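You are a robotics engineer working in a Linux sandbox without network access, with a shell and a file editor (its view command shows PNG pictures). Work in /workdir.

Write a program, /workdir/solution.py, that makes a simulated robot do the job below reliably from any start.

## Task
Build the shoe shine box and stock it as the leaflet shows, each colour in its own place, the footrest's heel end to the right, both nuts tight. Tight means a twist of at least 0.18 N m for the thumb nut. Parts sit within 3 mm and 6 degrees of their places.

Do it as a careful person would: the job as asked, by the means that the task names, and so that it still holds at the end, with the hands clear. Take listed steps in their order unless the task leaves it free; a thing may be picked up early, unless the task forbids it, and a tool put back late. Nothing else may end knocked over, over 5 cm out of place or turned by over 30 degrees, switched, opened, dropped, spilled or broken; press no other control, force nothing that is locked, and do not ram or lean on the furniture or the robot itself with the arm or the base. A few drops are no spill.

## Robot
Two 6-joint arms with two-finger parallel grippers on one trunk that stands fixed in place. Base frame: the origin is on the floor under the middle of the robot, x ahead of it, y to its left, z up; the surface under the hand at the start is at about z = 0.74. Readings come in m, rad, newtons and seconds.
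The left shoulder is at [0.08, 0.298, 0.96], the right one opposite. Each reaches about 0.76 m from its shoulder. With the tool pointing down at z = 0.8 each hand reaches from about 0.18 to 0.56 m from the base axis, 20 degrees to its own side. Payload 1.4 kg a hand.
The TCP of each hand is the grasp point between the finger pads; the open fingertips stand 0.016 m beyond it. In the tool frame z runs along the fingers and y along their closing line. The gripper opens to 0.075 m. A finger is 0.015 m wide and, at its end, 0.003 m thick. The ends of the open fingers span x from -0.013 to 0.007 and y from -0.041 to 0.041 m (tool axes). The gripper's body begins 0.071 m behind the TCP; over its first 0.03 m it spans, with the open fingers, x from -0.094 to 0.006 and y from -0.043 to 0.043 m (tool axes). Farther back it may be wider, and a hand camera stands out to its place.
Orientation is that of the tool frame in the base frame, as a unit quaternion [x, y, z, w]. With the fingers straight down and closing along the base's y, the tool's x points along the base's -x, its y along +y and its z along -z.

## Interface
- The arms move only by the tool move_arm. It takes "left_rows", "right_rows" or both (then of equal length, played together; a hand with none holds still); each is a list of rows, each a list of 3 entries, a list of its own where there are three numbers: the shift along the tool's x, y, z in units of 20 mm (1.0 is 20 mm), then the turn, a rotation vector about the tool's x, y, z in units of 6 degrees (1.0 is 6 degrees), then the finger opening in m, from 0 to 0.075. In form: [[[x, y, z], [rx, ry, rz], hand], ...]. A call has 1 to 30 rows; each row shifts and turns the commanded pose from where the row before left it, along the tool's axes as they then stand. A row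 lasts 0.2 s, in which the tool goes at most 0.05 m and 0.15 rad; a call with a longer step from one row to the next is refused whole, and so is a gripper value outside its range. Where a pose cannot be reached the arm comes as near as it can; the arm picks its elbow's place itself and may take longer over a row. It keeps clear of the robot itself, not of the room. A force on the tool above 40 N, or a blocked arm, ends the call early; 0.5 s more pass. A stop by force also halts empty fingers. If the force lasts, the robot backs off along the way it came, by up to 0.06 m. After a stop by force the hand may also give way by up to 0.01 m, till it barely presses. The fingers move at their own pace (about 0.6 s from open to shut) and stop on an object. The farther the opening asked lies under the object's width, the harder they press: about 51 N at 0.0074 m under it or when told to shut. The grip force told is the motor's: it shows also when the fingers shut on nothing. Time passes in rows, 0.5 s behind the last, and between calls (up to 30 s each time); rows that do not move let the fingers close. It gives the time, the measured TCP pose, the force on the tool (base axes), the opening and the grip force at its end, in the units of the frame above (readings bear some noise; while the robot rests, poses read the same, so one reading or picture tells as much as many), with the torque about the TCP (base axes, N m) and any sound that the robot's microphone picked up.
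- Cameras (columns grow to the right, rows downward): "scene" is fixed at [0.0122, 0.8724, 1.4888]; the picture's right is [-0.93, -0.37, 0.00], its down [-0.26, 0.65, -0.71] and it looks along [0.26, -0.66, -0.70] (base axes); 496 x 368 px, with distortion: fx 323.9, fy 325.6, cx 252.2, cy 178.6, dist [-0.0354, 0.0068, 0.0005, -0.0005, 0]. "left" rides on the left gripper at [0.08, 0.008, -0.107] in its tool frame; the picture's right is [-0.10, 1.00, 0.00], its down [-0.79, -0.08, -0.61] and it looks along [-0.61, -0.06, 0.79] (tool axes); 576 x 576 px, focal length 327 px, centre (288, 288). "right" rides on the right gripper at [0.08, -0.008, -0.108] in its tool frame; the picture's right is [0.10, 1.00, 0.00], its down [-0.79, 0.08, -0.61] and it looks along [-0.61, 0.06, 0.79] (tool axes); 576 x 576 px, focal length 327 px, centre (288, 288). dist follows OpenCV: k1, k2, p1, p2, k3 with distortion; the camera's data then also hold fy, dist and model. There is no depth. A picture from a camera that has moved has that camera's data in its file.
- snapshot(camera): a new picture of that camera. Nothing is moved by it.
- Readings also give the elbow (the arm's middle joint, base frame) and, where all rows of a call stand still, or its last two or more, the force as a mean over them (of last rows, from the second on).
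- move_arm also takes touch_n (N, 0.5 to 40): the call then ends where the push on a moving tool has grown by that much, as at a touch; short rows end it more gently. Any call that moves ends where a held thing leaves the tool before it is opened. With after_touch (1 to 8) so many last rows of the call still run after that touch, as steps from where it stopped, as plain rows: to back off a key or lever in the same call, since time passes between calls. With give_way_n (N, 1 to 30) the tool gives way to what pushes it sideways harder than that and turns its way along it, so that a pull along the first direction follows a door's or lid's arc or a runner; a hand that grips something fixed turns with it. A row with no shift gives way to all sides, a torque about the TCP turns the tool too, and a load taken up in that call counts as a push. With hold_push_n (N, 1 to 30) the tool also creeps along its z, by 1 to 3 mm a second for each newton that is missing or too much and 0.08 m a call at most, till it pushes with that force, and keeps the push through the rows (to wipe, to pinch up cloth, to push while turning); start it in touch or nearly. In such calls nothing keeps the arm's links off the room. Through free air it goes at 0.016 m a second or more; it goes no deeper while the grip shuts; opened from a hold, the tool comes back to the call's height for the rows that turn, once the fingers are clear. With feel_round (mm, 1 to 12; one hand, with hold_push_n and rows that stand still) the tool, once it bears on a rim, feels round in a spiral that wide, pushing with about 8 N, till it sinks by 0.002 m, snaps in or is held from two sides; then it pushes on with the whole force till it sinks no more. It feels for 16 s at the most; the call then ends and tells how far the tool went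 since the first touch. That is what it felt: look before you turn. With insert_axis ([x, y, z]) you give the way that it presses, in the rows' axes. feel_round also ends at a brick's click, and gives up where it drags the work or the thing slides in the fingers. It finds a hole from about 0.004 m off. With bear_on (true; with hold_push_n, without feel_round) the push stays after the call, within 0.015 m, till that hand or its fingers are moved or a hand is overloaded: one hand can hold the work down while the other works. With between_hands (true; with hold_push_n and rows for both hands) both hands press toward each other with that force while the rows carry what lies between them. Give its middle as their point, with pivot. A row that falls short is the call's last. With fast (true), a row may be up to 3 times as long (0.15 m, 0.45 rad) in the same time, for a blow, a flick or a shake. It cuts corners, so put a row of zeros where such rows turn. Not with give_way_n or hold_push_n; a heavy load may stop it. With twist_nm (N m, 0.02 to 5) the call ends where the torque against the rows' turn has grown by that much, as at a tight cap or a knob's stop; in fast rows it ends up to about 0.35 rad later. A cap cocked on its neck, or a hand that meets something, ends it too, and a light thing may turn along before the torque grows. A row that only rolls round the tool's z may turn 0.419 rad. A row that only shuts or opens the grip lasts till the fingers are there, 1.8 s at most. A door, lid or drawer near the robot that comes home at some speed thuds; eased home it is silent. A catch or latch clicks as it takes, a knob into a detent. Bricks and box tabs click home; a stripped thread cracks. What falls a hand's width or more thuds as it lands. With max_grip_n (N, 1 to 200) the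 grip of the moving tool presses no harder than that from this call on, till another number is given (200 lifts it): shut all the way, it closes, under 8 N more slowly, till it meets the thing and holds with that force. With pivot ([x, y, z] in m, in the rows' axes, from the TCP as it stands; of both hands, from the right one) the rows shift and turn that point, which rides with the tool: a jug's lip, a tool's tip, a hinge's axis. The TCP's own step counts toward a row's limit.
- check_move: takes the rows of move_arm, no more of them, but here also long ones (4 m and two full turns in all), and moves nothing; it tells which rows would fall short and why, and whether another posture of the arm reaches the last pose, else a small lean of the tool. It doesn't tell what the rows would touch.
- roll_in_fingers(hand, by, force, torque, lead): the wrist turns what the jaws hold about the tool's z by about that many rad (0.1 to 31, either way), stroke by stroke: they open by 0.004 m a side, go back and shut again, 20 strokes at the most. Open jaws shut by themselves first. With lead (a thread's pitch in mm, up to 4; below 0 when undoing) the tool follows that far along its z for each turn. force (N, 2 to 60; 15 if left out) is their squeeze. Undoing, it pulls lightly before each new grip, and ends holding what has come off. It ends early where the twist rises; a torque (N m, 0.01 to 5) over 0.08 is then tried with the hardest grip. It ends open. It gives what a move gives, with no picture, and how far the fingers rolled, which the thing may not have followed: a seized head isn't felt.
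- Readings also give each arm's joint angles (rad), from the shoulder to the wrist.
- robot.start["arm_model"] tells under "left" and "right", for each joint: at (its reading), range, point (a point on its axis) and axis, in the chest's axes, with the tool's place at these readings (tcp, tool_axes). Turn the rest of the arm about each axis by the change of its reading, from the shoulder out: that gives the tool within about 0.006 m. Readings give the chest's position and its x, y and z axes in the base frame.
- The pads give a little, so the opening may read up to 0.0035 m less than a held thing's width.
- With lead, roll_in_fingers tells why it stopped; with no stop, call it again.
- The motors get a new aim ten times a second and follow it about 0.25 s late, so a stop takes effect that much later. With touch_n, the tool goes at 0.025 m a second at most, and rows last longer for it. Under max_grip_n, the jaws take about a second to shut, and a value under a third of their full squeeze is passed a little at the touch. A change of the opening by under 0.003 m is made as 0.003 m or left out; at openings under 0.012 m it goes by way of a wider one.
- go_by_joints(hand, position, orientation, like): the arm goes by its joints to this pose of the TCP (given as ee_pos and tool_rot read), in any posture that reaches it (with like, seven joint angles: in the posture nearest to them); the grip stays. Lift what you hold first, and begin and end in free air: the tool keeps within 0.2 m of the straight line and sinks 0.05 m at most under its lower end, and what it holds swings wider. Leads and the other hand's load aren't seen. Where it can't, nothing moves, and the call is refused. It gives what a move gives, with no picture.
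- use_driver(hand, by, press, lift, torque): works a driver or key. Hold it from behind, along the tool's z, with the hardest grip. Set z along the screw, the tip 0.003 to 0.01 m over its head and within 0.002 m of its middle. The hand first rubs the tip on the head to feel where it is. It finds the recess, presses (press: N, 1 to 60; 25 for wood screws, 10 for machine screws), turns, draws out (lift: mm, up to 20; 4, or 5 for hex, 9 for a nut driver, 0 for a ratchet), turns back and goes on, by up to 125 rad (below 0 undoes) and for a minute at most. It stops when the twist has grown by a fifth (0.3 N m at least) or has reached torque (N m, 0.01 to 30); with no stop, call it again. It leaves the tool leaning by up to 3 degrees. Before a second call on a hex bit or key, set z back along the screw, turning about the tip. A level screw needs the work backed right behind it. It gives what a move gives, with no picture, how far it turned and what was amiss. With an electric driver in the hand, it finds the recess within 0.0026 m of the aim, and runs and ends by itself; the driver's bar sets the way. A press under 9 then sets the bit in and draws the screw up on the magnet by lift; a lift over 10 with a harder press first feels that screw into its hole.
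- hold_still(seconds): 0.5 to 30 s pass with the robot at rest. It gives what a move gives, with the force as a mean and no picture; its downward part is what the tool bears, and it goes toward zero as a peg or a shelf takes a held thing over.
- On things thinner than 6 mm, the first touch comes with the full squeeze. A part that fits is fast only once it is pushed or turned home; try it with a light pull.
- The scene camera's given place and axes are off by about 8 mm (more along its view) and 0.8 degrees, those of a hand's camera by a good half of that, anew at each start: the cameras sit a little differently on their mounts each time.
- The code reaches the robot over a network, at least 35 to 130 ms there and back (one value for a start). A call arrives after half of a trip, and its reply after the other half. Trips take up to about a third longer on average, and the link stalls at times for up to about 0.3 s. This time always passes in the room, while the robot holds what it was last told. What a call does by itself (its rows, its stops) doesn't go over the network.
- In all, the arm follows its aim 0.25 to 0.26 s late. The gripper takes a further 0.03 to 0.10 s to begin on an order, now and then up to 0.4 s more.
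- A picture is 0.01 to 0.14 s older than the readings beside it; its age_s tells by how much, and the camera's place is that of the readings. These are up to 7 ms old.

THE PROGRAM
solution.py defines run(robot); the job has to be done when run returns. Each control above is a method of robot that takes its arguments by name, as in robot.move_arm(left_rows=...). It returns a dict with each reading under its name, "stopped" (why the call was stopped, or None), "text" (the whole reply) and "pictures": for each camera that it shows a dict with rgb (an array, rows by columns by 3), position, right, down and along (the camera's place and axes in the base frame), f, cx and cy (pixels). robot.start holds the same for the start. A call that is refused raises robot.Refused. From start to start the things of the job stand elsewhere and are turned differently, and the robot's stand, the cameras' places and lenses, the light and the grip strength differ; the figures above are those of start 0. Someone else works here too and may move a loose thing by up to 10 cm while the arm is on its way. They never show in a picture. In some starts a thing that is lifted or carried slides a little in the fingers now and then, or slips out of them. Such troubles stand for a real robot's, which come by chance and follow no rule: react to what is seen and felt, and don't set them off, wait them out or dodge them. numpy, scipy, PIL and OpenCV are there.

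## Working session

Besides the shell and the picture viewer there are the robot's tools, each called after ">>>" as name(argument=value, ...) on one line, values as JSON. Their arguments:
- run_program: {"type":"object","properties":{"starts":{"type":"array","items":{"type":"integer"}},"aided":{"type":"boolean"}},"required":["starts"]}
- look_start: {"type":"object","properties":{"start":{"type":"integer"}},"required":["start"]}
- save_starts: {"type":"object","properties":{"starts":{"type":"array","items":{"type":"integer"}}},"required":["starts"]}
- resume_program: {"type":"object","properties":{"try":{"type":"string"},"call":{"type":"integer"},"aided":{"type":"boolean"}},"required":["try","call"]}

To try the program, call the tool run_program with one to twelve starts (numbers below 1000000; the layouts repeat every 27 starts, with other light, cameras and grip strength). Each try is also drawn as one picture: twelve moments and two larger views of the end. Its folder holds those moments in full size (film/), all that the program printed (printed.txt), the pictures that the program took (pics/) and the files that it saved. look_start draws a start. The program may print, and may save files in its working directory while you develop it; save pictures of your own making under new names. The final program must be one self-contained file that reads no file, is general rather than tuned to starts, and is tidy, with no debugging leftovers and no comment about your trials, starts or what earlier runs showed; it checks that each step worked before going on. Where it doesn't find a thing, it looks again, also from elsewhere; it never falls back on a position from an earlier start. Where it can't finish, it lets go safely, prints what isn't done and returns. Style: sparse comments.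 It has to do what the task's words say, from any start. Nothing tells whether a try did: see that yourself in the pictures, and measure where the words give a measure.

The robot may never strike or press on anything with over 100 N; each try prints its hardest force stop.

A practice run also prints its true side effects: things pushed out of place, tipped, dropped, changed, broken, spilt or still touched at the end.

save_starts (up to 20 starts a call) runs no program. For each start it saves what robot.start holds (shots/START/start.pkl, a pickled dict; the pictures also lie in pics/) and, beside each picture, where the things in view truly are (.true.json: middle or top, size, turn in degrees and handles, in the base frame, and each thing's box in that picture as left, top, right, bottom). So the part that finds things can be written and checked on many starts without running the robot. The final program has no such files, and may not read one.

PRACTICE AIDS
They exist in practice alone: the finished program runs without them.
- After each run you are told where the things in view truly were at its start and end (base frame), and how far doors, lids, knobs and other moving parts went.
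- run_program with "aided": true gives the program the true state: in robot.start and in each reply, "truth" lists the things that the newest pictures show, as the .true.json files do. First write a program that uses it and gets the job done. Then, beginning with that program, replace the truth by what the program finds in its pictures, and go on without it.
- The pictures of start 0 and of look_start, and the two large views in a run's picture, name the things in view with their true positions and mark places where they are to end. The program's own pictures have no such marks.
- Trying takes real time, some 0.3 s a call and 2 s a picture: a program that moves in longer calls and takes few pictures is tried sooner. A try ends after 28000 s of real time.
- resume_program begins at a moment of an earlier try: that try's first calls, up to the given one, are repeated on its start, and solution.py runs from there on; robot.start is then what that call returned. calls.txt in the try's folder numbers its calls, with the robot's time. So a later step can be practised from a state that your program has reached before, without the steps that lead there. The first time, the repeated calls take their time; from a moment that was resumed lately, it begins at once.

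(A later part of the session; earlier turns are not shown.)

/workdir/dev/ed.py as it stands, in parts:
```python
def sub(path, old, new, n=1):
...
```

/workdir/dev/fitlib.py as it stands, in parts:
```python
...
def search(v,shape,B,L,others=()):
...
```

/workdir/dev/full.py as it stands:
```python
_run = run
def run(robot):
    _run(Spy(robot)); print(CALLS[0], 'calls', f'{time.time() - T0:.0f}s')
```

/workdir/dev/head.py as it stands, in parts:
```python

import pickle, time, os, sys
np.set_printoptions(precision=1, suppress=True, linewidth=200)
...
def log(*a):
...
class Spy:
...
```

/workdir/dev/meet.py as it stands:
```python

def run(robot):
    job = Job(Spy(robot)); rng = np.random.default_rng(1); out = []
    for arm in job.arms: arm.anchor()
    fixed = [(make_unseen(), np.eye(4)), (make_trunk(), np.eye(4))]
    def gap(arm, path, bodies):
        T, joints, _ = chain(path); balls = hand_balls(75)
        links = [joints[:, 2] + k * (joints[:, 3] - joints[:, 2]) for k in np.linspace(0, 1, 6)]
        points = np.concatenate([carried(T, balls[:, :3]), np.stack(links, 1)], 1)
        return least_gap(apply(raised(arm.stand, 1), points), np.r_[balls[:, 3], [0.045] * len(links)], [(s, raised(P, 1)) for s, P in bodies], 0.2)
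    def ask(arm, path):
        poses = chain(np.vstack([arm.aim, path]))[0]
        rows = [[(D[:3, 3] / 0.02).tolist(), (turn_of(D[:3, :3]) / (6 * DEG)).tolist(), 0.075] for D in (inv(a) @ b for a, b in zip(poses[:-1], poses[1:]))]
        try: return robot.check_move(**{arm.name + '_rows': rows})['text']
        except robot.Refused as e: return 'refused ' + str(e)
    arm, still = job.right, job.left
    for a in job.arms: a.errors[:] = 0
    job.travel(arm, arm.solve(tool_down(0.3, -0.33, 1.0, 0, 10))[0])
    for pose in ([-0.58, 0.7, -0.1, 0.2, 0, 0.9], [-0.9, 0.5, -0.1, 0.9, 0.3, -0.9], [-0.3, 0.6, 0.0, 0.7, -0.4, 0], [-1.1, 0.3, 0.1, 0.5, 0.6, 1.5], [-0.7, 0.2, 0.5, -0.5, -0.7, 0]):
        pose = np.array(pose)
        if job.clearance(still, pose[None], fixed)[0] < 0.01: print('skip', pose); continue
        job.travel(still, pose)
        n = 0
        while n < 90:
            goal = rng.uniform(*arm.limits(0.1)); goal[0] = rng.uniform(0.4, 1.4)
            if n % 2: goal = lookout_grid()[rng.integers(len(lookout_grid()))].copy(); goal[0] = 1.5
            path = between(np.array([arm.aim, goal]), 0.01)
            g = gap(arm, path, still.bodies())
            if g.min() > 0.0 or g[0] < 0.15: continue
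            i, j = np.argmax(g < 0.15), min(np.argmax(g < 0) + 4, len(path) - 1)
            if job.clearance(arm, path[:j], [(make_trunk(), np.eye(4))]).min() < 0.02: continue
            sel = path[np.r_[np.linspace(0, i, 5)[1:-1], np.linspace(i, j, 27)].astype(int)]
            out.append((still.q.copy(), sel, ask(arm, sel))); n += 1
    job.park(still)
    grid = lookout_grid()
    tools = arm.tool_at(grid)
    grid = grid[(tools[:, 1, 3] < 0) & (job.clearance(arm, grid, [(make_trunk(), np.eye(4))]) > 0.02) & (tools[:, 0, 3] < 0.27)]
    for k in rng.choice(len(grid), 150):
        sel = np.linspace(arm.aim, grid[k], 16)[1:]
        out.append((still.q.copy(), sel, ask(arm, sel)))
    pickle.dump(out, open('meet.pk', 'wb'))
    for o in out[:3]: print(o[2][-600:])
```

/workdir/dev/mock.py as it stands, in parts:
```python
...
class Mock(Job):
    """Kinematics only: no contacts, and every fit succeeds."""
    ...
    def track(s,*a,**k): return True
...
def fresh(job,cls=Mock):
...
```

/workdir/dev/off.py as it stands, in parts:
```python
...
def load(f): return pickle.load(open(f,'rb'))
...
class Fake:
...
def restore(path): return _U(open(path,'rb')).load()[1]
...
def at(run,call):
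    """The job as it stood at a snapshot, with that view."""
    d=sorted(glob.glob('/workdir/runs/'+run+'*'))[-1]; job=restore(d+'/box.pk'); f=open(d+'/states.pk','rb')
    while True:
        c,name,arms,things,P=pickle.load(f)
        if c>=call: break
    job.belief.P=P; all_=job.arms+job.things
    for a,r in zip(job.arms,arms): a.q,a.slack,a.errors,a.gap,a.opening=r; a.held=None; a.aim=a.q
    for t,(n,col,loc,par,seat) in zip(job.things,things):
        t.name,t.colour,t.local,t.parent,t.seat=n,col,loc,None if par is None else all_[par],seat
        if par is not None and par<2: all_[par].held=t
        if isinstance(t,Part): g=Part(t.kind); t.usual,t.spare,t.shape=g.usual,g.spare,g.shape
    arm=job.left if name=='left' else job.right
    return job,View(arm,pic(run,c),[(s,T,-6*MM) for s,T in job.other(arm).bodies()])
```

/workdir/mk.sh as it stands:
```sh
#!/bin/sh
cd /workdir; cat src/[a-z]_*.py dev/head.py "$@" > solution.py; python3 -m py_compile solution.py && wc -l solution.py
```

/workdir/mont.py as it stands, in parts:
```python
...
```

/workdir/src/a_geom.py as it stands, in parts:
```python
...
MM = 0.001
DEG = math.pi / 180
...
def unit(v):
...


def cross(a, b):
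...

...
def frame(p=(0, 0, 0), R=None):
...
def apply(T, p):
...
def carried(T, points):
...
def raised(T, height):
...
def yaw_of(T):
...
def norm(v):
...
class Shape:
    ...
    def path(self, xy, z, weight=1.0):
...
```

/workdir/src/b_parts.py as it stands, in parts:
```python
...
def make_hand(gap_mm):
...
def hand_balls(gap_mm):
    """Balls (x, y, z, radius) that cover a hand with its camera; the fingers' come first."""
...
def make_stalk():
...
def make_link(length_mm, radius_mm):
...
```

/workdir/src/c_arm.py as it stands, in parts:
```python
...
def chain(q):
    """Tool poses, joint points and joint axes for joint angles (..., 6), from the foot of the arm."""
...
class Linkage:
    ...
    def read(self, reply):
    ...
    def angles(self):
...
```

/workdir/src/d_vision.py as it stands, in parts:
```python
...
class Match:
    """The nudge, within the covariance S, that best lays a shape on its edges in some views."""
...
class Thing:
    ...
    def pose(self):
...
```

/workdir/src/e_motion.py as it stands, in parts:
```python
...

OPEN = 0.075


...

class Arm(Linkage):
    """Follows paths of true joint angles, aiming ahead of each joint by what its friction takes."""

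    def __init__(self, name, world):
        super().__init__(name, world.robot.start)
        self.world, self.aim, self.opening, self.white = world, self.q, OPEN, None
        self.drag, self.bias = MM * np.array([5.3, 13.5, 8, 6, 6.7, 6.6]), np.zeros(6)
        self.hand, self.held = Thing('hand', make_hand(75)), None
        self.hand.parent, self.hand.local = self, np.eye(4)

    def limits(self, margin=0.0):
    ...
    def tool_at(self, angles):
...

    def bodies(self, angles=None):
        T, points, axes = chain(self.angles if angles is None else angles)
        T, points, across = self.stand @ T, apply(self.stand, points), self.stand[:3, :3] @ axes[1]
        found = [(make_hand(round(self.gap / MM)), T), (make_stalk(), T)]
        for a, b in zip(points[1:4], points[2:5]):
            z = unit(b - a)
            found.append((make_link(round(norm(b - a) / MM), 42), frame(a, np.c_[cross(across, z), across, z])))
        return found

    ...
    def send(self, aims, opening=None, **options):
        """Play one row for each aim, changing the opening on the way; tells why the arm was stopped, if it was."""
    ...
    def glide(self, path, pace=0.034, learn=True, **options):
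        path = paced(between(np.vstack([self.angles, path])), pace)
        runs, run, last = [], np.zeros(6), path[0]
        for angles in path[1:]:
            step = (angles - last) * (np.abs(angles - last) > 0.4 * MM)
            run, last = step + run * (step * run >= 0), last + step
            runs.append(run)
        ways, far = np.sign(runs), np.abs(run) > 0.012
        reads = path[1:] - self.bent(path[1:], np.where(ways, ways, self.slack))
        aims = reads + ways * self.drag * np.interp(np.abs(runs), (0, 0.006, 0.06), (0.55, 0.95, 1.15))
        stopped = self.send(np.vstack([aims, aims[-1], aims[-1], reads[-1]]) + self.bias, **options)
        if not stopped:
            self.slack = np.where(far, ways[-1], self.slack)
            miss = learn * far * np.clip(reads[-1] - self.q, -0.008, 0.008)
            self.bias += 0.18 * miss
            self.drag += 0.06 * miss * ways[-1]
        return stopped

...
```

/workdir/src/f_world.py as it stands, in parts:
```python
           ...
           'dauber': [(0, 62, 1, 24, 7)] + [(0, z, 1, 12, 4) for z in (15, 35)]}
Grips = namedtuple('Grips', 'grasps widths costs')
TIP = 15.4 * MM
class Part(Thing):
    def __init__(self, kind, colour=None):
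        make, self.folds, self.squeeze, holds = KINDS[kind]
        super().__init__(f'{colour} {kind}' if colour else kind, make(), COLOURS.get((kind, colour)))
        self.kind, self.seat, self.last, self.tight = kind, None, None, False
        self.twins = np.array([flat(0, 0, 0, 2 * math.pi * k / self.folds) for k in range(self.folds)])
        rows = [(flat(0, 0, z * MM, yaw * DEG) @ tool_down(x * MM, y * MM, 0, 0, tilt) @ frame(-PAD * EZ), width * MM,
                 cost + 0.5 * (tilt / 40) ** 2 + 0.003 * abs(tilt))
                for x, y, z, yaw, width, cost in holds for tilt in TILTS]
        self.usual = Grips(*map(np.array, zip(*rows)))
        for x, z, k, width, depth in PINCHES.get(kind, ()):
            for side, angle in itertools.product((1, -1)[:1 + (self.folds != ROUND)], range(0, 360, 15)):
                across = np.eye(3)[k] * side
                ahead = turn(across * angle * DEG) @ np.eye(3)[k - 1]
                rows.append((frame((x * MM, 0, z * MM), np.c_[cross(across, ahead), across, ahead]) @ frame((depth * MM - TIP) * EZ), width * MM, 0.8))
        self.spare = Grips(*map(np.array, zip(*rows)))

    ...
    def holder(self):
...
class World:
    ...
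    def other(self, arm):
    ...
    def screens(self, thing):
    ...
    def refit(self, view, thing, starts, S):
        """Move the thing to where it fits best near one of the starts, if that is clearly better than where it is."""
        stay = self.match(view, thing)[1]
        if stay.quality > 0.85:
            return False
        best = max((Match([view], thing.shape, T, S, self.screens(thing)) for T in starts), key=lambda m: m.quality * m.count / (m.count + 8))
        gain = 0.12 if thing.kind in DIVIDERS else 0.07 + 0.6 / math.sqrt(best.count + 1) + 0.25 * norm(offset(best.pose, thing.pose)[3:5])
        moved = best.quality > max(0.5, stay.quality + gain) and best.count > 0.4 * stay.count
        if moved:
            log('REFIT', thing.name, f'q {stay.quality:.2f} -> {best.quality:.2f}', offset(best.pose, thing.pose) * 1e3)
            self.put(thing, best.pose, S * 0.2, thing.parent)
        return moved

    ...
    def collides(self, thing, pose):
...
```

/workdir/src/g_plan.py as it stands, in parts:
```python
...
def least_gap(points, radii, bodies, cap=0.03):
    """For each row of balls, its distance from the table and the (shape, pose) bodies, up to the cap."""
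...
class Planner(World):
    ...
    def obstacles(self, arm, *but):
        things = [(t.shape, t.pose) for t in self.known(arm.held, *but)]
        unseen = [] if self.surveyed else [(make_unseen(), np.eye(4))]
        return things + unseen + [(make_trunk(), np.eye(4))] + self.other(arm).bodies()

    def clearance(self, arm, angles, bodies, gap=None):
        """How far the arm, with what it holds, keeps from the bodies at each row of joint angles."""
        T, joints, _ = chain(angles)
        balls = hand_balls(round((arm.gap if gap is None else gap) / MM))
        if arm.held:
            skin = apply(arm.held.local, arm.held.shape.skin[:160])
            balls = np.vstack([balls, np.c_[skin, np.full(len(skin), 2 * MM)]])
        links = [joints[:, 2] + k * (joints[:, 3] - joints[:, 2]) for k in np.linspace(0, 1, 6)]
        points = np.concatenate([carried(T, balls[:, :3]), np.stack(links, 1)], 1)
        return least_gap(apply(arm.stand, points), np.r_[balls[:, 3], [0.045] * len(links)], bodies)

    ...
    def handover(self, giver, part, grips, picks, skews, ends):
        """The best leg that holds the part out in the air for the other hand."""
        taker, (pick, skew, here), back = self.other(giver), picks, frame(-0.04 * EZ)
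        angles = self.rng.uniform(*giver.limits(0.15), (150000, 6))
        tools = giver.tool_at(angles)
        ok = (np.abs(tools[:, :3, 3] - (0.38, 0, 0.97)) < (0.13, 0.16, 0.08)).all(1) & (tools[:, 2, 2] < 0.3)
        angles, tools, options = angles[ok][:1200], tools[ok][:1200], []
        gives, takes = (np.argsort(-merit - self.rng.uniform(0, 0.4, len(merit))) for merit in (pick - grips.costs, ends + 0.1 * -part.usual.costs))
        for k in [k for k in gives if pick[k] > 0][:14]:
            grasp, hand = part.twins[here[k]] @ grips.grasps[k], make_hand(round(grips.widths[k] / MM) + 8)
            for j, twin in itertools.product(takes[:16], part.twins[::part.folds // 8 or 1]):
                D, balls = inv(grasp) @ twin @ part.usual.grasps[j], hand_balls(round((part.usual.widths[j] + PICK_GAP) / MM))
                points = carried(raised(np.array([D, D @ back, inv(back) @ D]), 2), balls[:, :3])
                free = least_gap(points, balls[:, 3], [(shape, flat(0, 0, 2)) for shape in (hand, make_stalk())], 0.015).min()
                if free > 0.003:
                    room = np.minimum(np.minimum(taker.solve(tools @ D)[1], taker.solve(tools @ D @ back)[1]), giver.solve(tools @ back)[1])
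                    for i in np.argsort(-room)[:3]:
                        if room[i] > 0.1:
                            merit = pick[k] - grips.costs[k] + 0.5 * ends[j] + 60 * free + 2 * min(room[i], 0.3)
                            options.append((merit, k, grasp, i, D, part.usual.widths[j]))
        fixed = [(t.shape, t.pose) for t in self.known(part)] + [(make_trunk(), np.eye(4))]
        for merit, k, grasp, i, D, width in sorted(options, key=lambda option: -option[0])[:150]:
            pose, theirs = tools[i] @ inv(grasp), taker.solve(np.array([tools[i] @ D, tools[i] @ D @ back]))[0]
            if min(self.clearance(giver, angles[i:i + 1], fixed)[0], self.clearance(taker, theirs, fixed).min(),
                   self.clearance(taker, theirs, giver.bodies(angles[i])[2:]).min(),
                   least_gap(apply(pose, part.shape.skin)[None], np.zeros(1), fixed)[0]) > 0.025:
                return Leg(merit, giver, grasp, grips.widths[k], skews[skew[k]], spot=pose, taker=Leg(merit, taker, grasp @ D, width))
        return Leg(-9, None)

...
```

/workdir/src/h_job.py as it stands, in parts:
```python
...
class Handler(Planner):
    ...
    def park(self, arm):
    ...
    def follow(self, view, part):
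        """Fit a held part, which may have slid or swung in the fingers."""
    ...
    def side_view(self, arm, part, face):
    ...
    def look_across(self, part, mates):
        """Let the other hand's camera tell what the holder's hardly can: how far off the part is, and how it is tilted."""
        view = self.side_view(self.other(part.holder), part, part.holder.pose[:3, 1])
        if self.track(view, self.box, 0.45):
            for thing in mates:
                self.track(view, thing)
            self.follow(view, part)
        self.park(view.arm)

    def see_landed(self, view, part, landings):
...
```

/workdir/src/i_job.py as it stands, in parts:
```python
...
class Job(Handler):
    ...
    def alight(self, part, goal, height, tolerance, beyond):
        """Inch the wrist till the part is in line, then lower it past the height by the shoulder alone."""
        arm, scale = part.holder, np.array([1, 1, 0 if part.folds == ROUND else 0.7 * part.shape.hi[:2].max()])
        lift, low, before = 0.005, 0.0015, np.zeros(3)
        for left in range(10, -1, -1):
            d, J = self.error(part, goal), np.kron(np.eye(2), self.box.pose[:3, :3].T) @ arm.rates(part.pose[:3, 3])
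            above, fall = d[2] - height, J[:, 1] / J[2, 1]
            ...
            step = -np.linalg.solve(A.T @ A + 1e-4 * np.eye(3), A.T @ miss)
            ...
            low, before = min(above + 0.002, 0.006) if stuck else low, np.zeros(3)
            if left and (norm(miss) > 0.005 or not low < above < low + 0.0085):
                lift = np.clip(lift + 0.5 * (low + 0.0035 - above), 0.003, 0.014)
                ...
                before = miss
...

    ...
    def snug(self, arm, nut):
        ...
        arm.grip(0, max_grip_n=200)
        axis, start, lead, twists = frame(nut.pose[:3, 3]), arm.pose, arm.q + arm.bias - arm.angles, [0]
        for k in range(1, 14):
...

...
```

```bash
cd /workdir; export OMP_NUM_THREADS=1 OPENBLAS_NUM_THREADS=1; cat >> dev/head.py <<'E'
import threading
def watchdog(seconds):
    t = threading.Timer(seconds, lambda: (log('WATCHDOG'), os._exit(1))); t.daemon = True; t.start()
E
sed -i 's/^def run(robot):$/def run(robot):\n    watchdog(9000)/' dev/full.py dev/drop.py
python3 - <<'E'
s=open('dev/meet.py').read()
s=s.replace("    job = Job(Spy(robot));","    watchdog(900)\n    job = Job(Spy(robot));")
s=s.replace("        while n < 90:\n","        for _ in range(500):\n            if n >= 70: break\n")
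s=s.replace("g[0] < 0.15: continue","g[0] < 0.1: continue").replace("np.argmax(g < 0.15)","np.argmax(g < 0.14)")
s=s.replace("    job.park(still)\n","        print(pose, n)\n    job.park(still)\n")
open('dev/meet.py','w').write(s)
E
cat dev/mock.py | head -70
```

```text
exec(open('/workdir/dev/off.py').read())
CALLS=[0]
def save(*a): pass
class Bot:
    class Refused(Exception): pass
class Mock(Job):
    """Kinematics only: no contacts, and every fit succeeds."""
    n=0; clock=0; want=0.026; turns=0
    def call(s,control,**k):
        s.n+=1; s.clock+=.7
        for a in s.arms:
            if k.get('hand')==a.name: a.cmd=a.q
            rows=k.get(a.name+'_rows')
            if rows:
                assert len(rows)<=30; s.clock+=.2*len(rows)
                T=chain(a.cmd)[0]
                for sh,w,g in rows:
                    assert norm(sh)<=2.5 and norm(w)*6*DEG<=.15
                    T=T@frame(np.array(sh)*.02,turn(np.array(w)*6*DEG)); a.cmd=aim=solve_chain(T)[0]
                    a.passed(np.clip(a.q,aim-a.drag*.9,aim+a.drag*.9))
                a.gap=g or s.want; a.twist=.4
        stop=None
        if 'twist_nm' in k:
            s.turns+=1; stop='torque' if s.turns%3==0 else None
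        return {'stopped':stop,'text':''}
    def grasp(s,arm,part,grasp,width,skew=(0,0)): s.want=width; Job.grasp(s,arm,part,grasp,width,skew)
    def hand_over(s,part,leg): s.want=leg.taker.width; Job.hand_over(s,part,leg)
    def picture(s,arm,*a): s.n+=1; return View(arm,dict(rgb=np.zeros((576,576,3),np.uint8),f=327,cx=288,cy=288),[])
    def track(s,*a,**k): return True
    def refit(s,v,part,starts,S):
        if len(starts)<4: s.put(part,starts[0],S,part.parent)
    def nut_height(s,arm,nut): Job.nut_height(s,arm,nut); return .001
def fresh(job,cls=Mock):
    for p in job.parts+[job.box]:
        f=Part(p.kind); p.usual,p.spare,p.squeeze,p.shape=f.usual,f.spare,f.squeeze,f.shape; p.tight=False; p.last=getattr(p,'last',None)
    for a in job.arms: a.drag,a.bias=MM*np.array([5.3,13.5,8,6,6.7,6.6]),np.zeros(6)
    job.berth=job.box.pose; job.left.cmd=job.left.aim; job.right.cmd=job.right.aim; job.__class__=cls; job.robot=Bot
    return job
def only(*keys):
    global log
    def log(*a):
        if a[0] in keys: print(*[(f'{x:.1f}' if isinstance(x,float) else (np.round(x,1) if isinstance(x,np.ndarray) else x)) for x in a])
if __name__=='__main__' and sys.argv[0].endswith('mock.py'):
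    only('TROUBLE','stroke',*os.environ.get('K','').split())
    for run in sys.argv[1:]:
        job=fresh(restore(glob.glob(f'/workdir/runs/{run}*/box.pk')[0])); print(run); t=time.time()
        for step in job.open_steps(): job.install(*step)
        print(job.n,'calls',round(job.clock),'s',round(time.time()-t),'cpu')
        job.wind_up()
```

```bash
cd /workdir; export OMP_NUM_THREADS=1 OPENBLAS_NUM_THREADS=1; cat > tmp/t.py <<'E'
import sys; sys.path.insert(0,'dev')
exec(open('dev/mock.py').read())
class R(Bot):
    start=pickle.load(open('shots/4/start.pkl','rb'))
    def check_move(s,**k):
        assert len(list(k.values())[0])<=30
        return {'text':'x'}
def Spy(r): return r
def watchdog(s): pass
def Job(r):
    j=Mock(r); j.left.cmd=j.left.q; j.right.cmd=j.right.q; return j
os.chdir('tmp'); exec(open('../dev/meet.py').read()); t=time.time(); run(R()); print(time.time()-t)
E
timeout 300 python3 tmp/t.py
```

```text
skip [-0.58  0.7  -0.1   0.2   0.    0.9 ]
skip [-0.9  0.5 -0.1  0.9  0.3 -0.9]
skip [-0.3  0.6  0.   0.7 -0.4  0. ]
[-1.1  0.3  0.1  0.5  0.6  1.5] 70
[-0.7  0.2  0.5 -0.5 -0.7  0. ] 70
x
x
x
4.361280202865601
```

```bash
cd /workdir; export OMP_NUM_THREADS=1 OPENBLAS_NUM_THREADS=1; sed -i 's/\[-0.58, 0.7, -0.1, 0.2, 0, 0.9\], \[-0.9, 0.5, -0.1, 0.9, 0.3, -0.9\], \[-0.3, 0.6, 0.0, 0.7, -0.4, 0\]/[-0.62, 0.8, -0.7, 1.1, 0, 0.9], [-0.9, 0.5, -0.4, 1.1, 0.3, -0.9], [-0.35, 0.4, -0.2, 0.9, -0.4, 0]/' dev/meet.py; timeout 300 python3 tmp/t.py && ./mk.sh dev/meet.py
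```

```text
[-0.62  0.8  -0.7   1.1   0.    0.9 ] 57
[-0.9  0.5 -0.4  1.1  0.3 -0.9] 70
[-0.35  0.4  -0.2   0.9  -0.4   0.  ] 27
[-1.1  0.3  0.1  0.5  0.6  1.5] 70
[-0.7  0.2  0.5 -0.5 -0.7  0. ] 70
x
x
x
16.129894495010376
2637 solution.py
```

>>> run_program(starts=[4])

```text
start 4: the program ran to its end; ended at 65 s after 463 calls; force stops 0; side effects: none; picture: runs/023_start4/film.png
truly, at the start (base frame, m): shine box middle [0.567, 0.048, 0.76], turned -86.0 degrees; long divider middle [0.512, 0.472, 0.761], turned 179.0 degrees; short divider middle [0.436, 0.428, 0.761], turned -91.0 degrees; upright middle [0.54, 0.377, 0.814], turned -91.0 degrees; short divider middle [0.586, 0.426, 0.761], turned -91.0 degrees; upright middle [0.625, 0.375, 0.814], turned -91.0 degrees; footrest middle [0.509, 0.297, 0.767], turned -1.0 degrees; cream jar middle [0.428, -0.324, 0.767], turned -131.0 degrees; cream jar middle [0.443, -0.186, 0.767], turned -8.0 degrees; cream jar middle [0.426, -0.394, 0.767], turned -81.0 degrees; cream jar middle [0.429, -0.254, 0.767], turned -56.0 degrees; dauber middle [0.36, -0.338, 0.785], turned 89.0 degrees; dauber middle [0.375, -0.173, 0.783], turned 108.0 degrees; shine brush middle [0.517, -0.291, 0.768], turned -1.0 degrees; shine brush middle [0.516, -0.379, 0.768], turned -1.0 degrees; shine brush middle [0.574, -0.215, 0.768], turned 1.0 degrees
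truly, at the end (base frame, m): shine box middle [0.567, 0.048, 0.76], turned -86.0 degrees; long divider middle [0.512, 0.472, 0.761], turned 179.0 degrees; short divider middle [0.436, 0.428, 0.761], turned -91.0 degrees; upright middle [0.54, 0.377, 0.814], turned -91.0 degrees; short divider middle [0.586, 0.426, 0.761], turned -91.0 degrees; upright middle [0.625, 0.375, 0.814], turned -91.0 degrees; footrest middle [0.509, 0.297, 0.767], turned -1.0 degrees; cream jar middle [0.428, -0.324, 0.767], turned -131.0 degrees; cream jar middle [0.443, -0.186, 0.767], turned -8.0 degrees; cream jar middle [0.426, -0.394, 0.767], turned -81.0 degrees; cream jar middle [0.429, -0.254, 0.767], turned -56.0 degrees; dauber middle [0.36, -0.338, 0.785], turned 89.0 degrees; dauber middle [0.375, -0.173, 0.783], turned 108.0 degrees; shine brush middle [0.517, -0.291, 0.768], turned -1.0 degrees; shine brush middle [0.516, -0.379, 0.768], turned -1.0 degrees; shine brush middle [0.574, -0.215, 0.768], turned 1.0 degrees
[-0.6  0.8 -0.7  1.1  0.   0.9] 67
[-0.9  0.5 -0.4  1.1  0.3 -0.9] 70
[-0.3  0.4 -0.2  0.9 -0.4  0. ] 27
[-1.1  0.3  0.1  0.5  0.6  1.5] 70
[-0.7  0.2  0.5 -0.5 -0.7  0. ] 70
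right hand would fall short: row 28, 29, 30 (row 28: the arm would meet the other arm; short by 0.007 m and 0.017 rad; no clear posture reaches the last pose from here; it does with the tool turned by [0.192, 0.157, -0.087] rad about the base axes)
right hand would fall short: row 18, 19, 20, 21, 22, 23, 28, 29, 30 (row 18: the arm would meet the other arm; short by 0.016 m and 0.017 rad; no clear posture reaches the last pose from here; it does with the tool turned by [0.436, -0.192, 0.209] rad about the base axes)
right hand would fall short: row 28, 29, 30 (row 28: the arm would meet the other arm; short by 0.006 m and 0.017 rad; no clear posture reaches the last pose from here; it does with the tool turned by [0.227, 0.035, 0.14] rad about the base axes)
```

```bash
cd /workdir; export OMP_NUM_THREADS=1 OPENBLAS_NUM_THREADS=1; cat > tmp/t.py <<'E'
import sys,re,collections; sys.path.insert(0,'dev')
exec(open('dev/off.py').read())
D=load('runs/023_start4/meet.pk')
print(collections.Counter((i>=len(D)-150,re.sub(r'[\d.]+','N',(re.search(r'\(row \d+: ([^;]*)',t) or [0,t[:50]])[1])) for i,(q,s,t) in enumerate(D)))
job=Job(Fake(load('shots/4/start.pkl')))
for a in job.arms: a.errors[:]=0
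arm,still=job.right,job.left
def bodies(a,ang,r,m):
    T, points, axes = chain(ang)
    T, points, across = a.stand @ T, apply(a.stand, points), axes[1]
    found = [(make_hand(75), T), (make_stalk(), T)]
    pts=list(points[1:5])+([points[4]+m*axes[4]] if m else [])
    for p, b in zip(pts[:-1], pts[1:]):
        z = unit(b - p); found.append((make_link(round(norm(b - p) / MM), r), frame(p, np.c_[cross(across, z), across, z])))
    return found
def gap(path, bs, m):
    T, joints, ax = chain(path); balls = hand_balls(75)
    links = [joints[:, 2] + k * (joints[:, 3] - joints[:, 2]) for k in np.linspace(0, 1, 6)]+([joints[:,4]+m*ax[:,4]] if m else [])
    points = np.concatenate([carried(T, balls[:, :3]), np.stack(links, 1)], 1)
    return [least_gap(apply(raised(arm.stand, 1), points), np.r_[balls[:, 3], [0.045] * len(links)], [(s, raised(P, 1))], 0.2)[0] for s,P in bs]
for r,m in ((42,0),(42,.05),(42,.07),(55,.06)):
    G=[]
    for q,s,t in D:
        k=re.search(r'\(row (\d+): the arm would meet the other',t)
        if k: G.append(gap(s[int(k[1])-1][None],bodies(still,q,r,m),m))
    G=np.array(G)*1e3; print(r,m,len(G))
    for b in range(G.shape[1]):
        g=G.min(1)[G.argmin(1)==b]
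        if len(g): print('  body',b,len(g),np.percentile(g,(0,10,50,90,100)).round())
for q,s,t in D:
    k=re.search(r'\(row (\d+): ([^;]*)',t)
    if k and 'other arm' not in k[2]: a=s[int(k[1])-1]; print(k[1],k[2],a,arm.tool_at(a)[:3,3])
E
timeout 300 python3 tmp/t.py | head -70
```

```text
Counter({(False, 'every row is in reach'): 155, (True, 'every row is in reach'): 150, (False, 'the arm would meet the other arm'): 149})
42 0 149
  body 0 91 [-17. -12.   0.  24.  29.]
  body 2 2 [26. 28. 35. 42. 44.]
  body 3 37 [-6. -0. 26. 43. 61.]
  body 4 19 [-13.  -9.  15.  31.  43.]
42 0.05 149
  body 0 42 [-26. -18. -10.   2.  19.]
  body 2 1 [9. 9. 9. 9. 9.]
  body 3 37 [-13. -13.  -1.  13.  23.]
  body 4 11 [-13.  -8.  -0.  10.  12.]
  body 5 58 [-38. -25. -12.   4.  14.]
42 0.07 149
  body 0 37 [-27. -20. -12.   1.   8.]
  body 2 1 [-10. -10. -10. -10. -10.]
  body 3 39 [-28. -28. -10.  -1.   6.]
  body 4 11 [-18. -18. -14.  -8.  -4.]
  body 5 61 [-58. -41. -22.  -6.   7.]
55 0.06 149
  body 0 30 [-29. -20. -12.   0.   2.]
  body 2 1 [-13. -13. -13. -13. -13.]
  body 3 39 [-33. -33. -16.  -8.   2.]
  body 4 12 [-23. -23. -19. -15. -12.]
  body 5 67 [-61. -45. -26. -15.   0.]
```

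```bash
cd /workdir; export OMP_NUM_THREADS=1 OPENBLAS_NUM_THREADS=1; cp -r src tmp/src_v4; cat > tmp/e.py <<'E'
import sys; sys.path.insert(0,'dev')
from ed import *
sub('e_motion','''OPEN = 0.075
''','''OPEN, MOTOR = 0.075, 0.07
STIFFNESS = np.array([80, 80, 80, 20, 10, 10])
''')
sub('e_motion','''class Arm(Linkage):
    """Follows paths of true joint angles, aiming ahead of each joint by what its friction takes."""
''','''def droop(angles):
    """How far the joints trail under one newton of weight at the TCP."""
    T, points, axes = chain(angles)
    return cross(axes, T[..., None, :3, 3] - points)[..., 2] / STIFFNESS


class Arm(Linkage):
    """Follows paths of true joint angles, aiming ahead of each joint by what friction and load take."""
''')
sub('e_motion','''        self.drag, self.bias = MM * np.array([5.3, 13.5, 8, 6, 6.7, 6.6]), np.zeros(6)
''','''        self.drag, self.bias, self.load = MM * np.array([5.3, 13.5, 8, 6, 6.7, 6.6]), np.zeros(6), 0.0
''')
sub('e_motion','''    def bodies(self, angles=None):
        T, points, axes = chain(self.angles if angles is None else angles)
''','''    def trim(self, angles):
        return self.bias + (self.load + (self.held.weight if self.held else 0)) * droop(angles)

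    def bodies(self, angles=None, radius_mm=42):
        T, points, axes = chain(self.angles if angles is None else angles)
        points[5] += MOTOR * axes[4]
''')
sub('e_motion','zip(points[1:4], points[2:5])','zip(points[1:], points[2:])')
sub('e_motion','/ MM), 42), frame','/ MM), radius_mm), frame')
sub('e_motion','''        stopped = self.send(np.vstack([aims, aims[-1], aims[-1], reads[-1]]) + self.bias, **options)
''','''        aims = np.vstack([aims, aims[-1], aims[-1], reads[-1]])
        stopped = self.send(aims + self.trim(aims), **options)
''')
sub('e_motion','''            miss = learn * far * np.clip(reads[-1] - self.q, -0.008, 0.008)
            self.bias += 0.18 * miss
''','''            miss, give = learn * far * np.clip(reads[-1] - self.q, -0.008, 0.008), far * droop(self.q)
            log('glide', learn and json.dumps([self.name, self.held and self.held.kind, round(self.load, 3), *[np.round(x * 1e3, 1).tolist() for x in (self.q, run, reads[-1] - self.q, self.bias, self.drag, self.trim(self.q))]]))
            self.load = np.clip(self.load + 0.45 * miss @ give / (give @ give + 0.004 ** 2), -2, 2)
            self.bias += 0.12 * miss
''')
sub('g_plan','self.other(arm).bodies()\n\n    def clearance','self.other(arm).bodies(radius_mm=54)\n\n    def clearance')
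sub('g_plan','''        T, joints, _ = chain(angles)
''','''        T, joints, axes = chain(angles)
''')
sub('g_plan','''for k in np.linspace(0, 1, 6)]
''','''for k in np.linspace(0, 1, 6)] + [joints[:, 4] + MOTOR * axes[:, 4]]
''')
sub('g_plan','giver.bodies(angles[i])[2:]','giver.bodies(angles[i], 50)[2:]')
sub('i_job','arm.q + arm.bias - arm.angles','arm.q + arm.trim(arm.q) - arm.angles')
sub('i_job','(norm(miss) > 0.005 or not low','(norm(miss) > (0.005 if left == 10 else 0.009) or not low')
sub('h_job','''        view = self.side_view(self.other(part.holder), part, part.holder.pose[:3, 1])
        if self.track(view, self.box, 0.45):
            for thing in mates:
                self.track(view, thing)
            self.follow(view, part)
        self.park(view.arm)
''','''        arm = self.other(part.holder)
        with suppress(Trouble):
            view = self.side_view(arm, part, part.holder.pose[:3, 1])
            if self.track(view, self.box, 0.45):
                for thing in mates:
                    self.track(view, thing)
                self.follow(view, part)
        self.park(arm)
''')
sub('f_world','''        best = max((Match([view], thing.shape, T, S, self.screens(thing)) for T in starts), key=lambda m: m.quality * m.count / (m.count + 8))
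''','''        fits = [Match([view], thing.shape, T, S, self.screens(thing)) for T in starts]
        best = max([stay] + [m for m in fits if not self.collides(thing, m.pose)], key=lambda m: m.quality * m.count / (m.count + 8))
''')
sub('f_world','''Grips = namedtuple(''','''WEIGHTS = {'footrest': 1.8, 'flask': 1.4, 'upright': 0.6, 'brush': 0.5, 'jar': 0.5, 'carton': 0.4}
Grips = namedtuple(''')
sub('f_world','''        self.kind, self.seat, self.last, self.tight = kind, None, None, False
''','''        self.kind, self.weight, self.seat, self.last, self.tight = kind, WEIGHTS.get(kind, 0.1), None, None, False
''')
E
python3 tmp/e.py; sed -i 's/^import pickle, time, os, sys/import pickle, time, os, sys, json/' dev/head.py
sed -i 's/p.tight=False; p.last/p.tight=False; p.weight=f.weight; p.last/; s/for a in job.arms: a.drag,a.bias=MM/for a in job.arms: a.load,a.drag,a.bias=0,MM/' dev/mock.py; sed -i 's/t.usual,t.spare,t.shape=g.usual,g.spare,g.shape/t.usual,t.spare,t.shape,t.weight=g.usual,g.spare,g.shape,g.weight/' dev/off.py
sed -i 's/a.passed(np.clip(a.q,aim-a.drag/aim=aim-(a.held.weight*droop(aim) if a.held else 0); a.passed(np.clip(a.q,aim-a.drag/' dev/mock.py
sed -n 100,115p src/d_vision.py; cat src/z_run.py; K="PLAN" timeout 500 python3 dev/mock.py 021_start4 2>&1 | cut -c1-150 | tail -32
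```

```text
    def edge_distance(self):
        """For each direction of edge, every pixel's distance to the nearest such edge, in quarter pixels."""
        image = cv2.GaussianBlur(self.light, (0, 0), 0.7) ** 0.45 * 255
        gx, gy = cv2.Sobel(image, cv2.CV_32F, 1, 0), cv2.Sobel(image, cv2.CV_32F, 0, 1)
        best = (gx * gx + gy * gy).argmax(2)[..., None]
        gx, gy = (np.take_along_axis(g, best, 2)[..., 0] for g in (gx, gy))
        edge = cv2.Canny(gx.astype(np.int16), gy.astype(np.int16), 14, 28, L2gradient=True) > 0
        way = np.arctan2(gy, gx) * (BINS / math.pi)
        maps = [cv2.distanceTransform((~(edge & (np.abs(wrap(way - k, BINS)) < 0.95))).astype(np.uint8), cv2.DIST_L2, 3)
                for k in range(BINS)]
        return np.minimum(np.array(maps) * 4, 255).astype(np.uint8)

    def closeness(self, uv, normals, spread):
        """From 0 to 1, how near each pixel is to an edge that runs across its normal."""
        way = np.rint(np.arctan2(normals[..., 1], normals[..., 0]) * (BINS / math.pi)).astype(int) % BINS
        u, v = (np.clip(uv[..., k] + 0.5, 0, self.size[k] - 1).astype(int) for k in (0, 1))


def run(robot):
    job = Job(robot)
    try:
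        job.work()
    except Lost as reason:
        print(f'Stopped: {reason}.')
    job.wind_up()
    left = [name for name, _, _ in job.open_steps()]
    print('Not done: ' + ', '.join(left) + '.' if left else 'The box is built and stocked, and both nuts are tight.')
/workdir/src/d_vision.py:110: RuntimeWarning: overflow encountered in multiply
  return np.minimum(np.array(maps) * 4, 255).astype(np.uint8)
021_start4
PLAN long divider 2.1 left [-1.   0.  22.9] 5.0 7.0 (0, 0) False False
PLAN short divider 2.0 left [-29.    0.   23.9] 5.0 7.0 (0, 0) False False
PLAN short divider 1.7 left [-29.9   0.   23.8] 5.0 14.0 (5, 0) False False
PLAN black brush 1.5 right [-4.6  0.  49.1] 48.0 35.0 (0, 0) False False
PLAN brown brush 2.0 right [-1.9  0.  50.3] 48.0 14.0 (0, 0) False False
PLAN natural brush 1.9 right [-13.9   0.   50.3] 48.0 14.0 (0, 0) False False
PLAN blue carton 1.1 right [-6.   0.  47.2] 48.0 49.0 (0, 0) False False
PLAN flask 1.6 right [-4.6  0.  54.6] 48.0 35.0 (0, 0) False False
TROUBLE fitting the green carton the green carton cannot be reached
Traceback (most recent call last):
  File "/workdir/dev/mock.py", line 47, in <module>
    for step in job.open_steps(): job.install(*step)
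                                  ~~~~~~~~~~~^^^^^^^
  File "/workdir/src/i_job.py", line 219, in install
    self.persist(f'fitting the {name}', lambda troubles: self.advance(part, seat, depth, troubles % 3 < 2) and (name != 'nut' or self.tighten(part)))
    ~~~~~~~~~~~~^^^^^^^^^^^^^^^^^^^^^^^^^^^^^^^^^^^^^^^^^^^^^^^^^^^^^^^^^^^^^^^^^^^^^^^^^^^^^^^^^^^^^^^^^^^^^^^^^^^^^^^^^^^^^^^^^^^^^^^^^^^^^^^^^^^^^
  File "/workdir/src/i_job.py", line 204, in persist
    if action(troubles):
       ~~~~~~^^^^^^^^^^
  File "/workdir/src/i_job.py", line 219, in <lambda>
    self.persist(f'fitting the {name}', lambda troubles: self.advance(part, seat, depth, troubles % 3 < 2) and (name != 'nut' or self.tighten(part)))
                                                         ~~~~~~~~~~~~^^^^^^^^^^^^^^^^^^^^^^^^^^^^^^^^^^^^^
  File "/workdir/src/i_job.py", line 171, in advance
    self.seek(part)
    ~~~~~~~~~^^^^^^
  File "/workdir/src/h_job.py", line 87, in seek
    raise Lost(f'the {part.name} was not found')
Lost: the green carton was not found
```

```bash
cd /workdir; export OMP_NUM_THREADS=1 OPENBLAS_NUM_THREADS=1; sed -i 's/np.minimum(np.array(maps) \* 4, 255).astype(np.uint8)/(np.minimum(maps, 63.75) * 4).astype(np.uint8)/' src/d_vision.py; cat > tmp/t.py <<'E'
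import sys,re,collections; sys.path.insert(0,'dev')
exec(open('dev/mock.py').read())
job=fresh(restore('runs/021_start4/box.pk'))
for t in job.things: print(t.name,t.pose[:3,3]*1e3,round(yaw_of(t.pose)/DEG),t.pose[2,2])
for s in range(27):
    seen={}
    for f in glob.glob(f'shots/{s}/pics/*.true.json'):
        j=json.load(open(f)); 
        for t in (j if isinstance(j,list) else j['things']): seen[(t['name'],tuple(t.get('middle') or t.get('top')))]=t
    c=collections.Counter(k[0] for k in seen)
    if s==0: print(list(seen.values())[0]); print(c)
    print(s,len(seen),[(k[0],k[1]) for k in seen if min(math.hypot(k[1][0]-.06,abs(k[1][1])-.3) for _ in '1')>.6])
E
timeout 300 python3 tmp/t.py; ls dev tmp/*.pk
```

```text
box [439.83  49.12 740.  ] -88 1.0
leaflet [742.74  73.38 742.73] 8 0.9997852256073774
parts tray [498.31 382.05 738.62] 0 1.0
stock tray [ 503.97 -276.26  739.99] -1 1.0
footrest [507.66 304.12 754.96] 0 0.9999975354845666
flask [ 634.   -372.88  744.38] 0 0.9999247253029919
black brush [ 525.27 -281.71  741.5 ] 0 0.9999062740219222
brown brush [ 521.53 -375.7   746.28] 1 0.9993965057456786
natural brush [ 580.25 -208.58  744.35] 2 0.9997068299233243
blue carton [ 635.7  -283.76  742.21] 0 0.999910000918428
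green carton [ 817.07 -214.3   739.82] 70 0.9998563836066786
black jar [ 434.29 -320.78  745.36] 0 0.9995381700286396
brown jar [ 448.78 -180.23  745.14] 0 0.9999366586139693
oxblood jar [ 434.76 -390.46  744.46] 0 0.9997510237379316
neutral jar [ 434.93 -249.58  744.3 ] 0 0.9999828710674729
upright [538.26 384.13 747.01] 90 0.99999421688465
nut [458.41 384.33 744.99] 0 0.9998950612777383
upright [623.9  383.35 746.6 ] 90 0.9999701234843446
nut [393.17 384.41 745.12] 0 0.9998392632374992
long divider [508.81 480.04 747.49] 0 0.9997202380417443
short divider [433.34 434.32 748.25] 0 0.999986597706416
short divider [582.16 434.85 748.02] 0 0.9998504122849451
natural dauber [ 380.82 -168.17  744.14] 0 0.9999803062921259
black dauber [ 366.65 -334.    746.67] 0 0.9998207364245754
tmp/meet.pk

dev:
base0.py
boxfit.py
c1.py
c2.py
c3.py
d1.py
d2.py
drop.py
e1.py
ed.py
fitlib.py
full.py
head.py
kin0.py
lab.py
lab2.py
lie.py
meet.py
mock.py
modes.py
off.py
p1.py
p2.py
parts0.py
pl.py
s1.py
surv0.py
surv1.py
t0.py
t1.py
t2.py
t3.py
t4.py
x1.py
x2.py
x3.py
x4.py
x5.py
x6.py
x7.pyTraceback (most recent call last):
  File "/workdir/tmp/t.py", line 9, in <module>
    for t in (j if isinstance(j,list) else j['things']): seen[(t['name'],tuple(t.get('middle') or t.get('top')))]=t
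                                                                         ~~~~~^^^^^^^^^^^^^^^^^^^^^^^^^^^^^^^^^
TypeError: 'NoneType' object is not iterable
```

```bash
cd /workdir; export OMP_NUM_THREADS=1 OPENBLAS_NUM_THREADS=1; cat > tmp/t.py <<'E'
import sys,re,collections,glob,json,math,cv2,numpy as np,pickle
ims=[]
for s in list(range(27))+[31]:
    seen={}
    for f in glob.glob(f'shots/{s}/pics/*.true.json'):
        j=json.load(open(f)); 
        for t in (j if isinstance(j,list) else j['things']):
            p=t.get('middle') or t.get('top')
            if p: seen[(t['name'],tuple(p))]=t
    c=collections.Counter(k[0] for k in seen)
    if s==0: print(c)
    print(s,len(seen),[(k[0],k[1]) for k in seen if math.hypot(k[1][0]-.06,abs(k[1][1])-.3)>.6])
    p=pickle.load(open(f'shots/{s}/start.pkl','rb'))['pictures']['scene']
    X,Y=np.meshgrid(np.linspace(.95,.2,230),np.linspace(.65,-.75,430),indexing='ij')
    P=np.stack([X,Y,0*X+.77],-1)-p['position']; R=np.c_[p['right'],p['down'],p['along']]; c=P@R
    u=p['cx']+p['f']*c[...,0]/c[...,2]; v=p['cy']+p['f']*c[...,1]/c[...,2]
    im=cv2.remap(np.ascontiguousarray(np.array(p['rgb'])[:,:,::-1]).astype(np.uint8),u.astype('f'),v.astype('f'),cv2.INTER_CUBIC)
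    for y in (.3,-.3): cv2.circle(im,(int((.65-y)/1.4*430),int((.95-.06)/.75*230)),int(.62/1.4*430),(0,0,255),1)
    cv2.putText(im,str(s),(5,20),0,.7,(0,0,255),2); ims.append(im)
cv2.imwrite('tmp/a.png',np.vstack([np.hstack(ims[i:i+4]) for i in range(0,28,4)]))
E
timeout 300 python3 tmp/t.py
```

```text
Counter()
0 0 []
1 0 []
2 0 []
3 0 []
4 0 []
5 0 []
6 0 []
7 0 []
8 0 []
9 0 []
10 0 []
11 0 []
12 0 []
13 0 []
14 0 []
15 0 []
16 0 []
17 0 []
18 0 []
19 0 []
20 0 []
21 0 []
22 0 []
23 0 []
24 0 []
25 0 []
26 0 []
31 0 []
```

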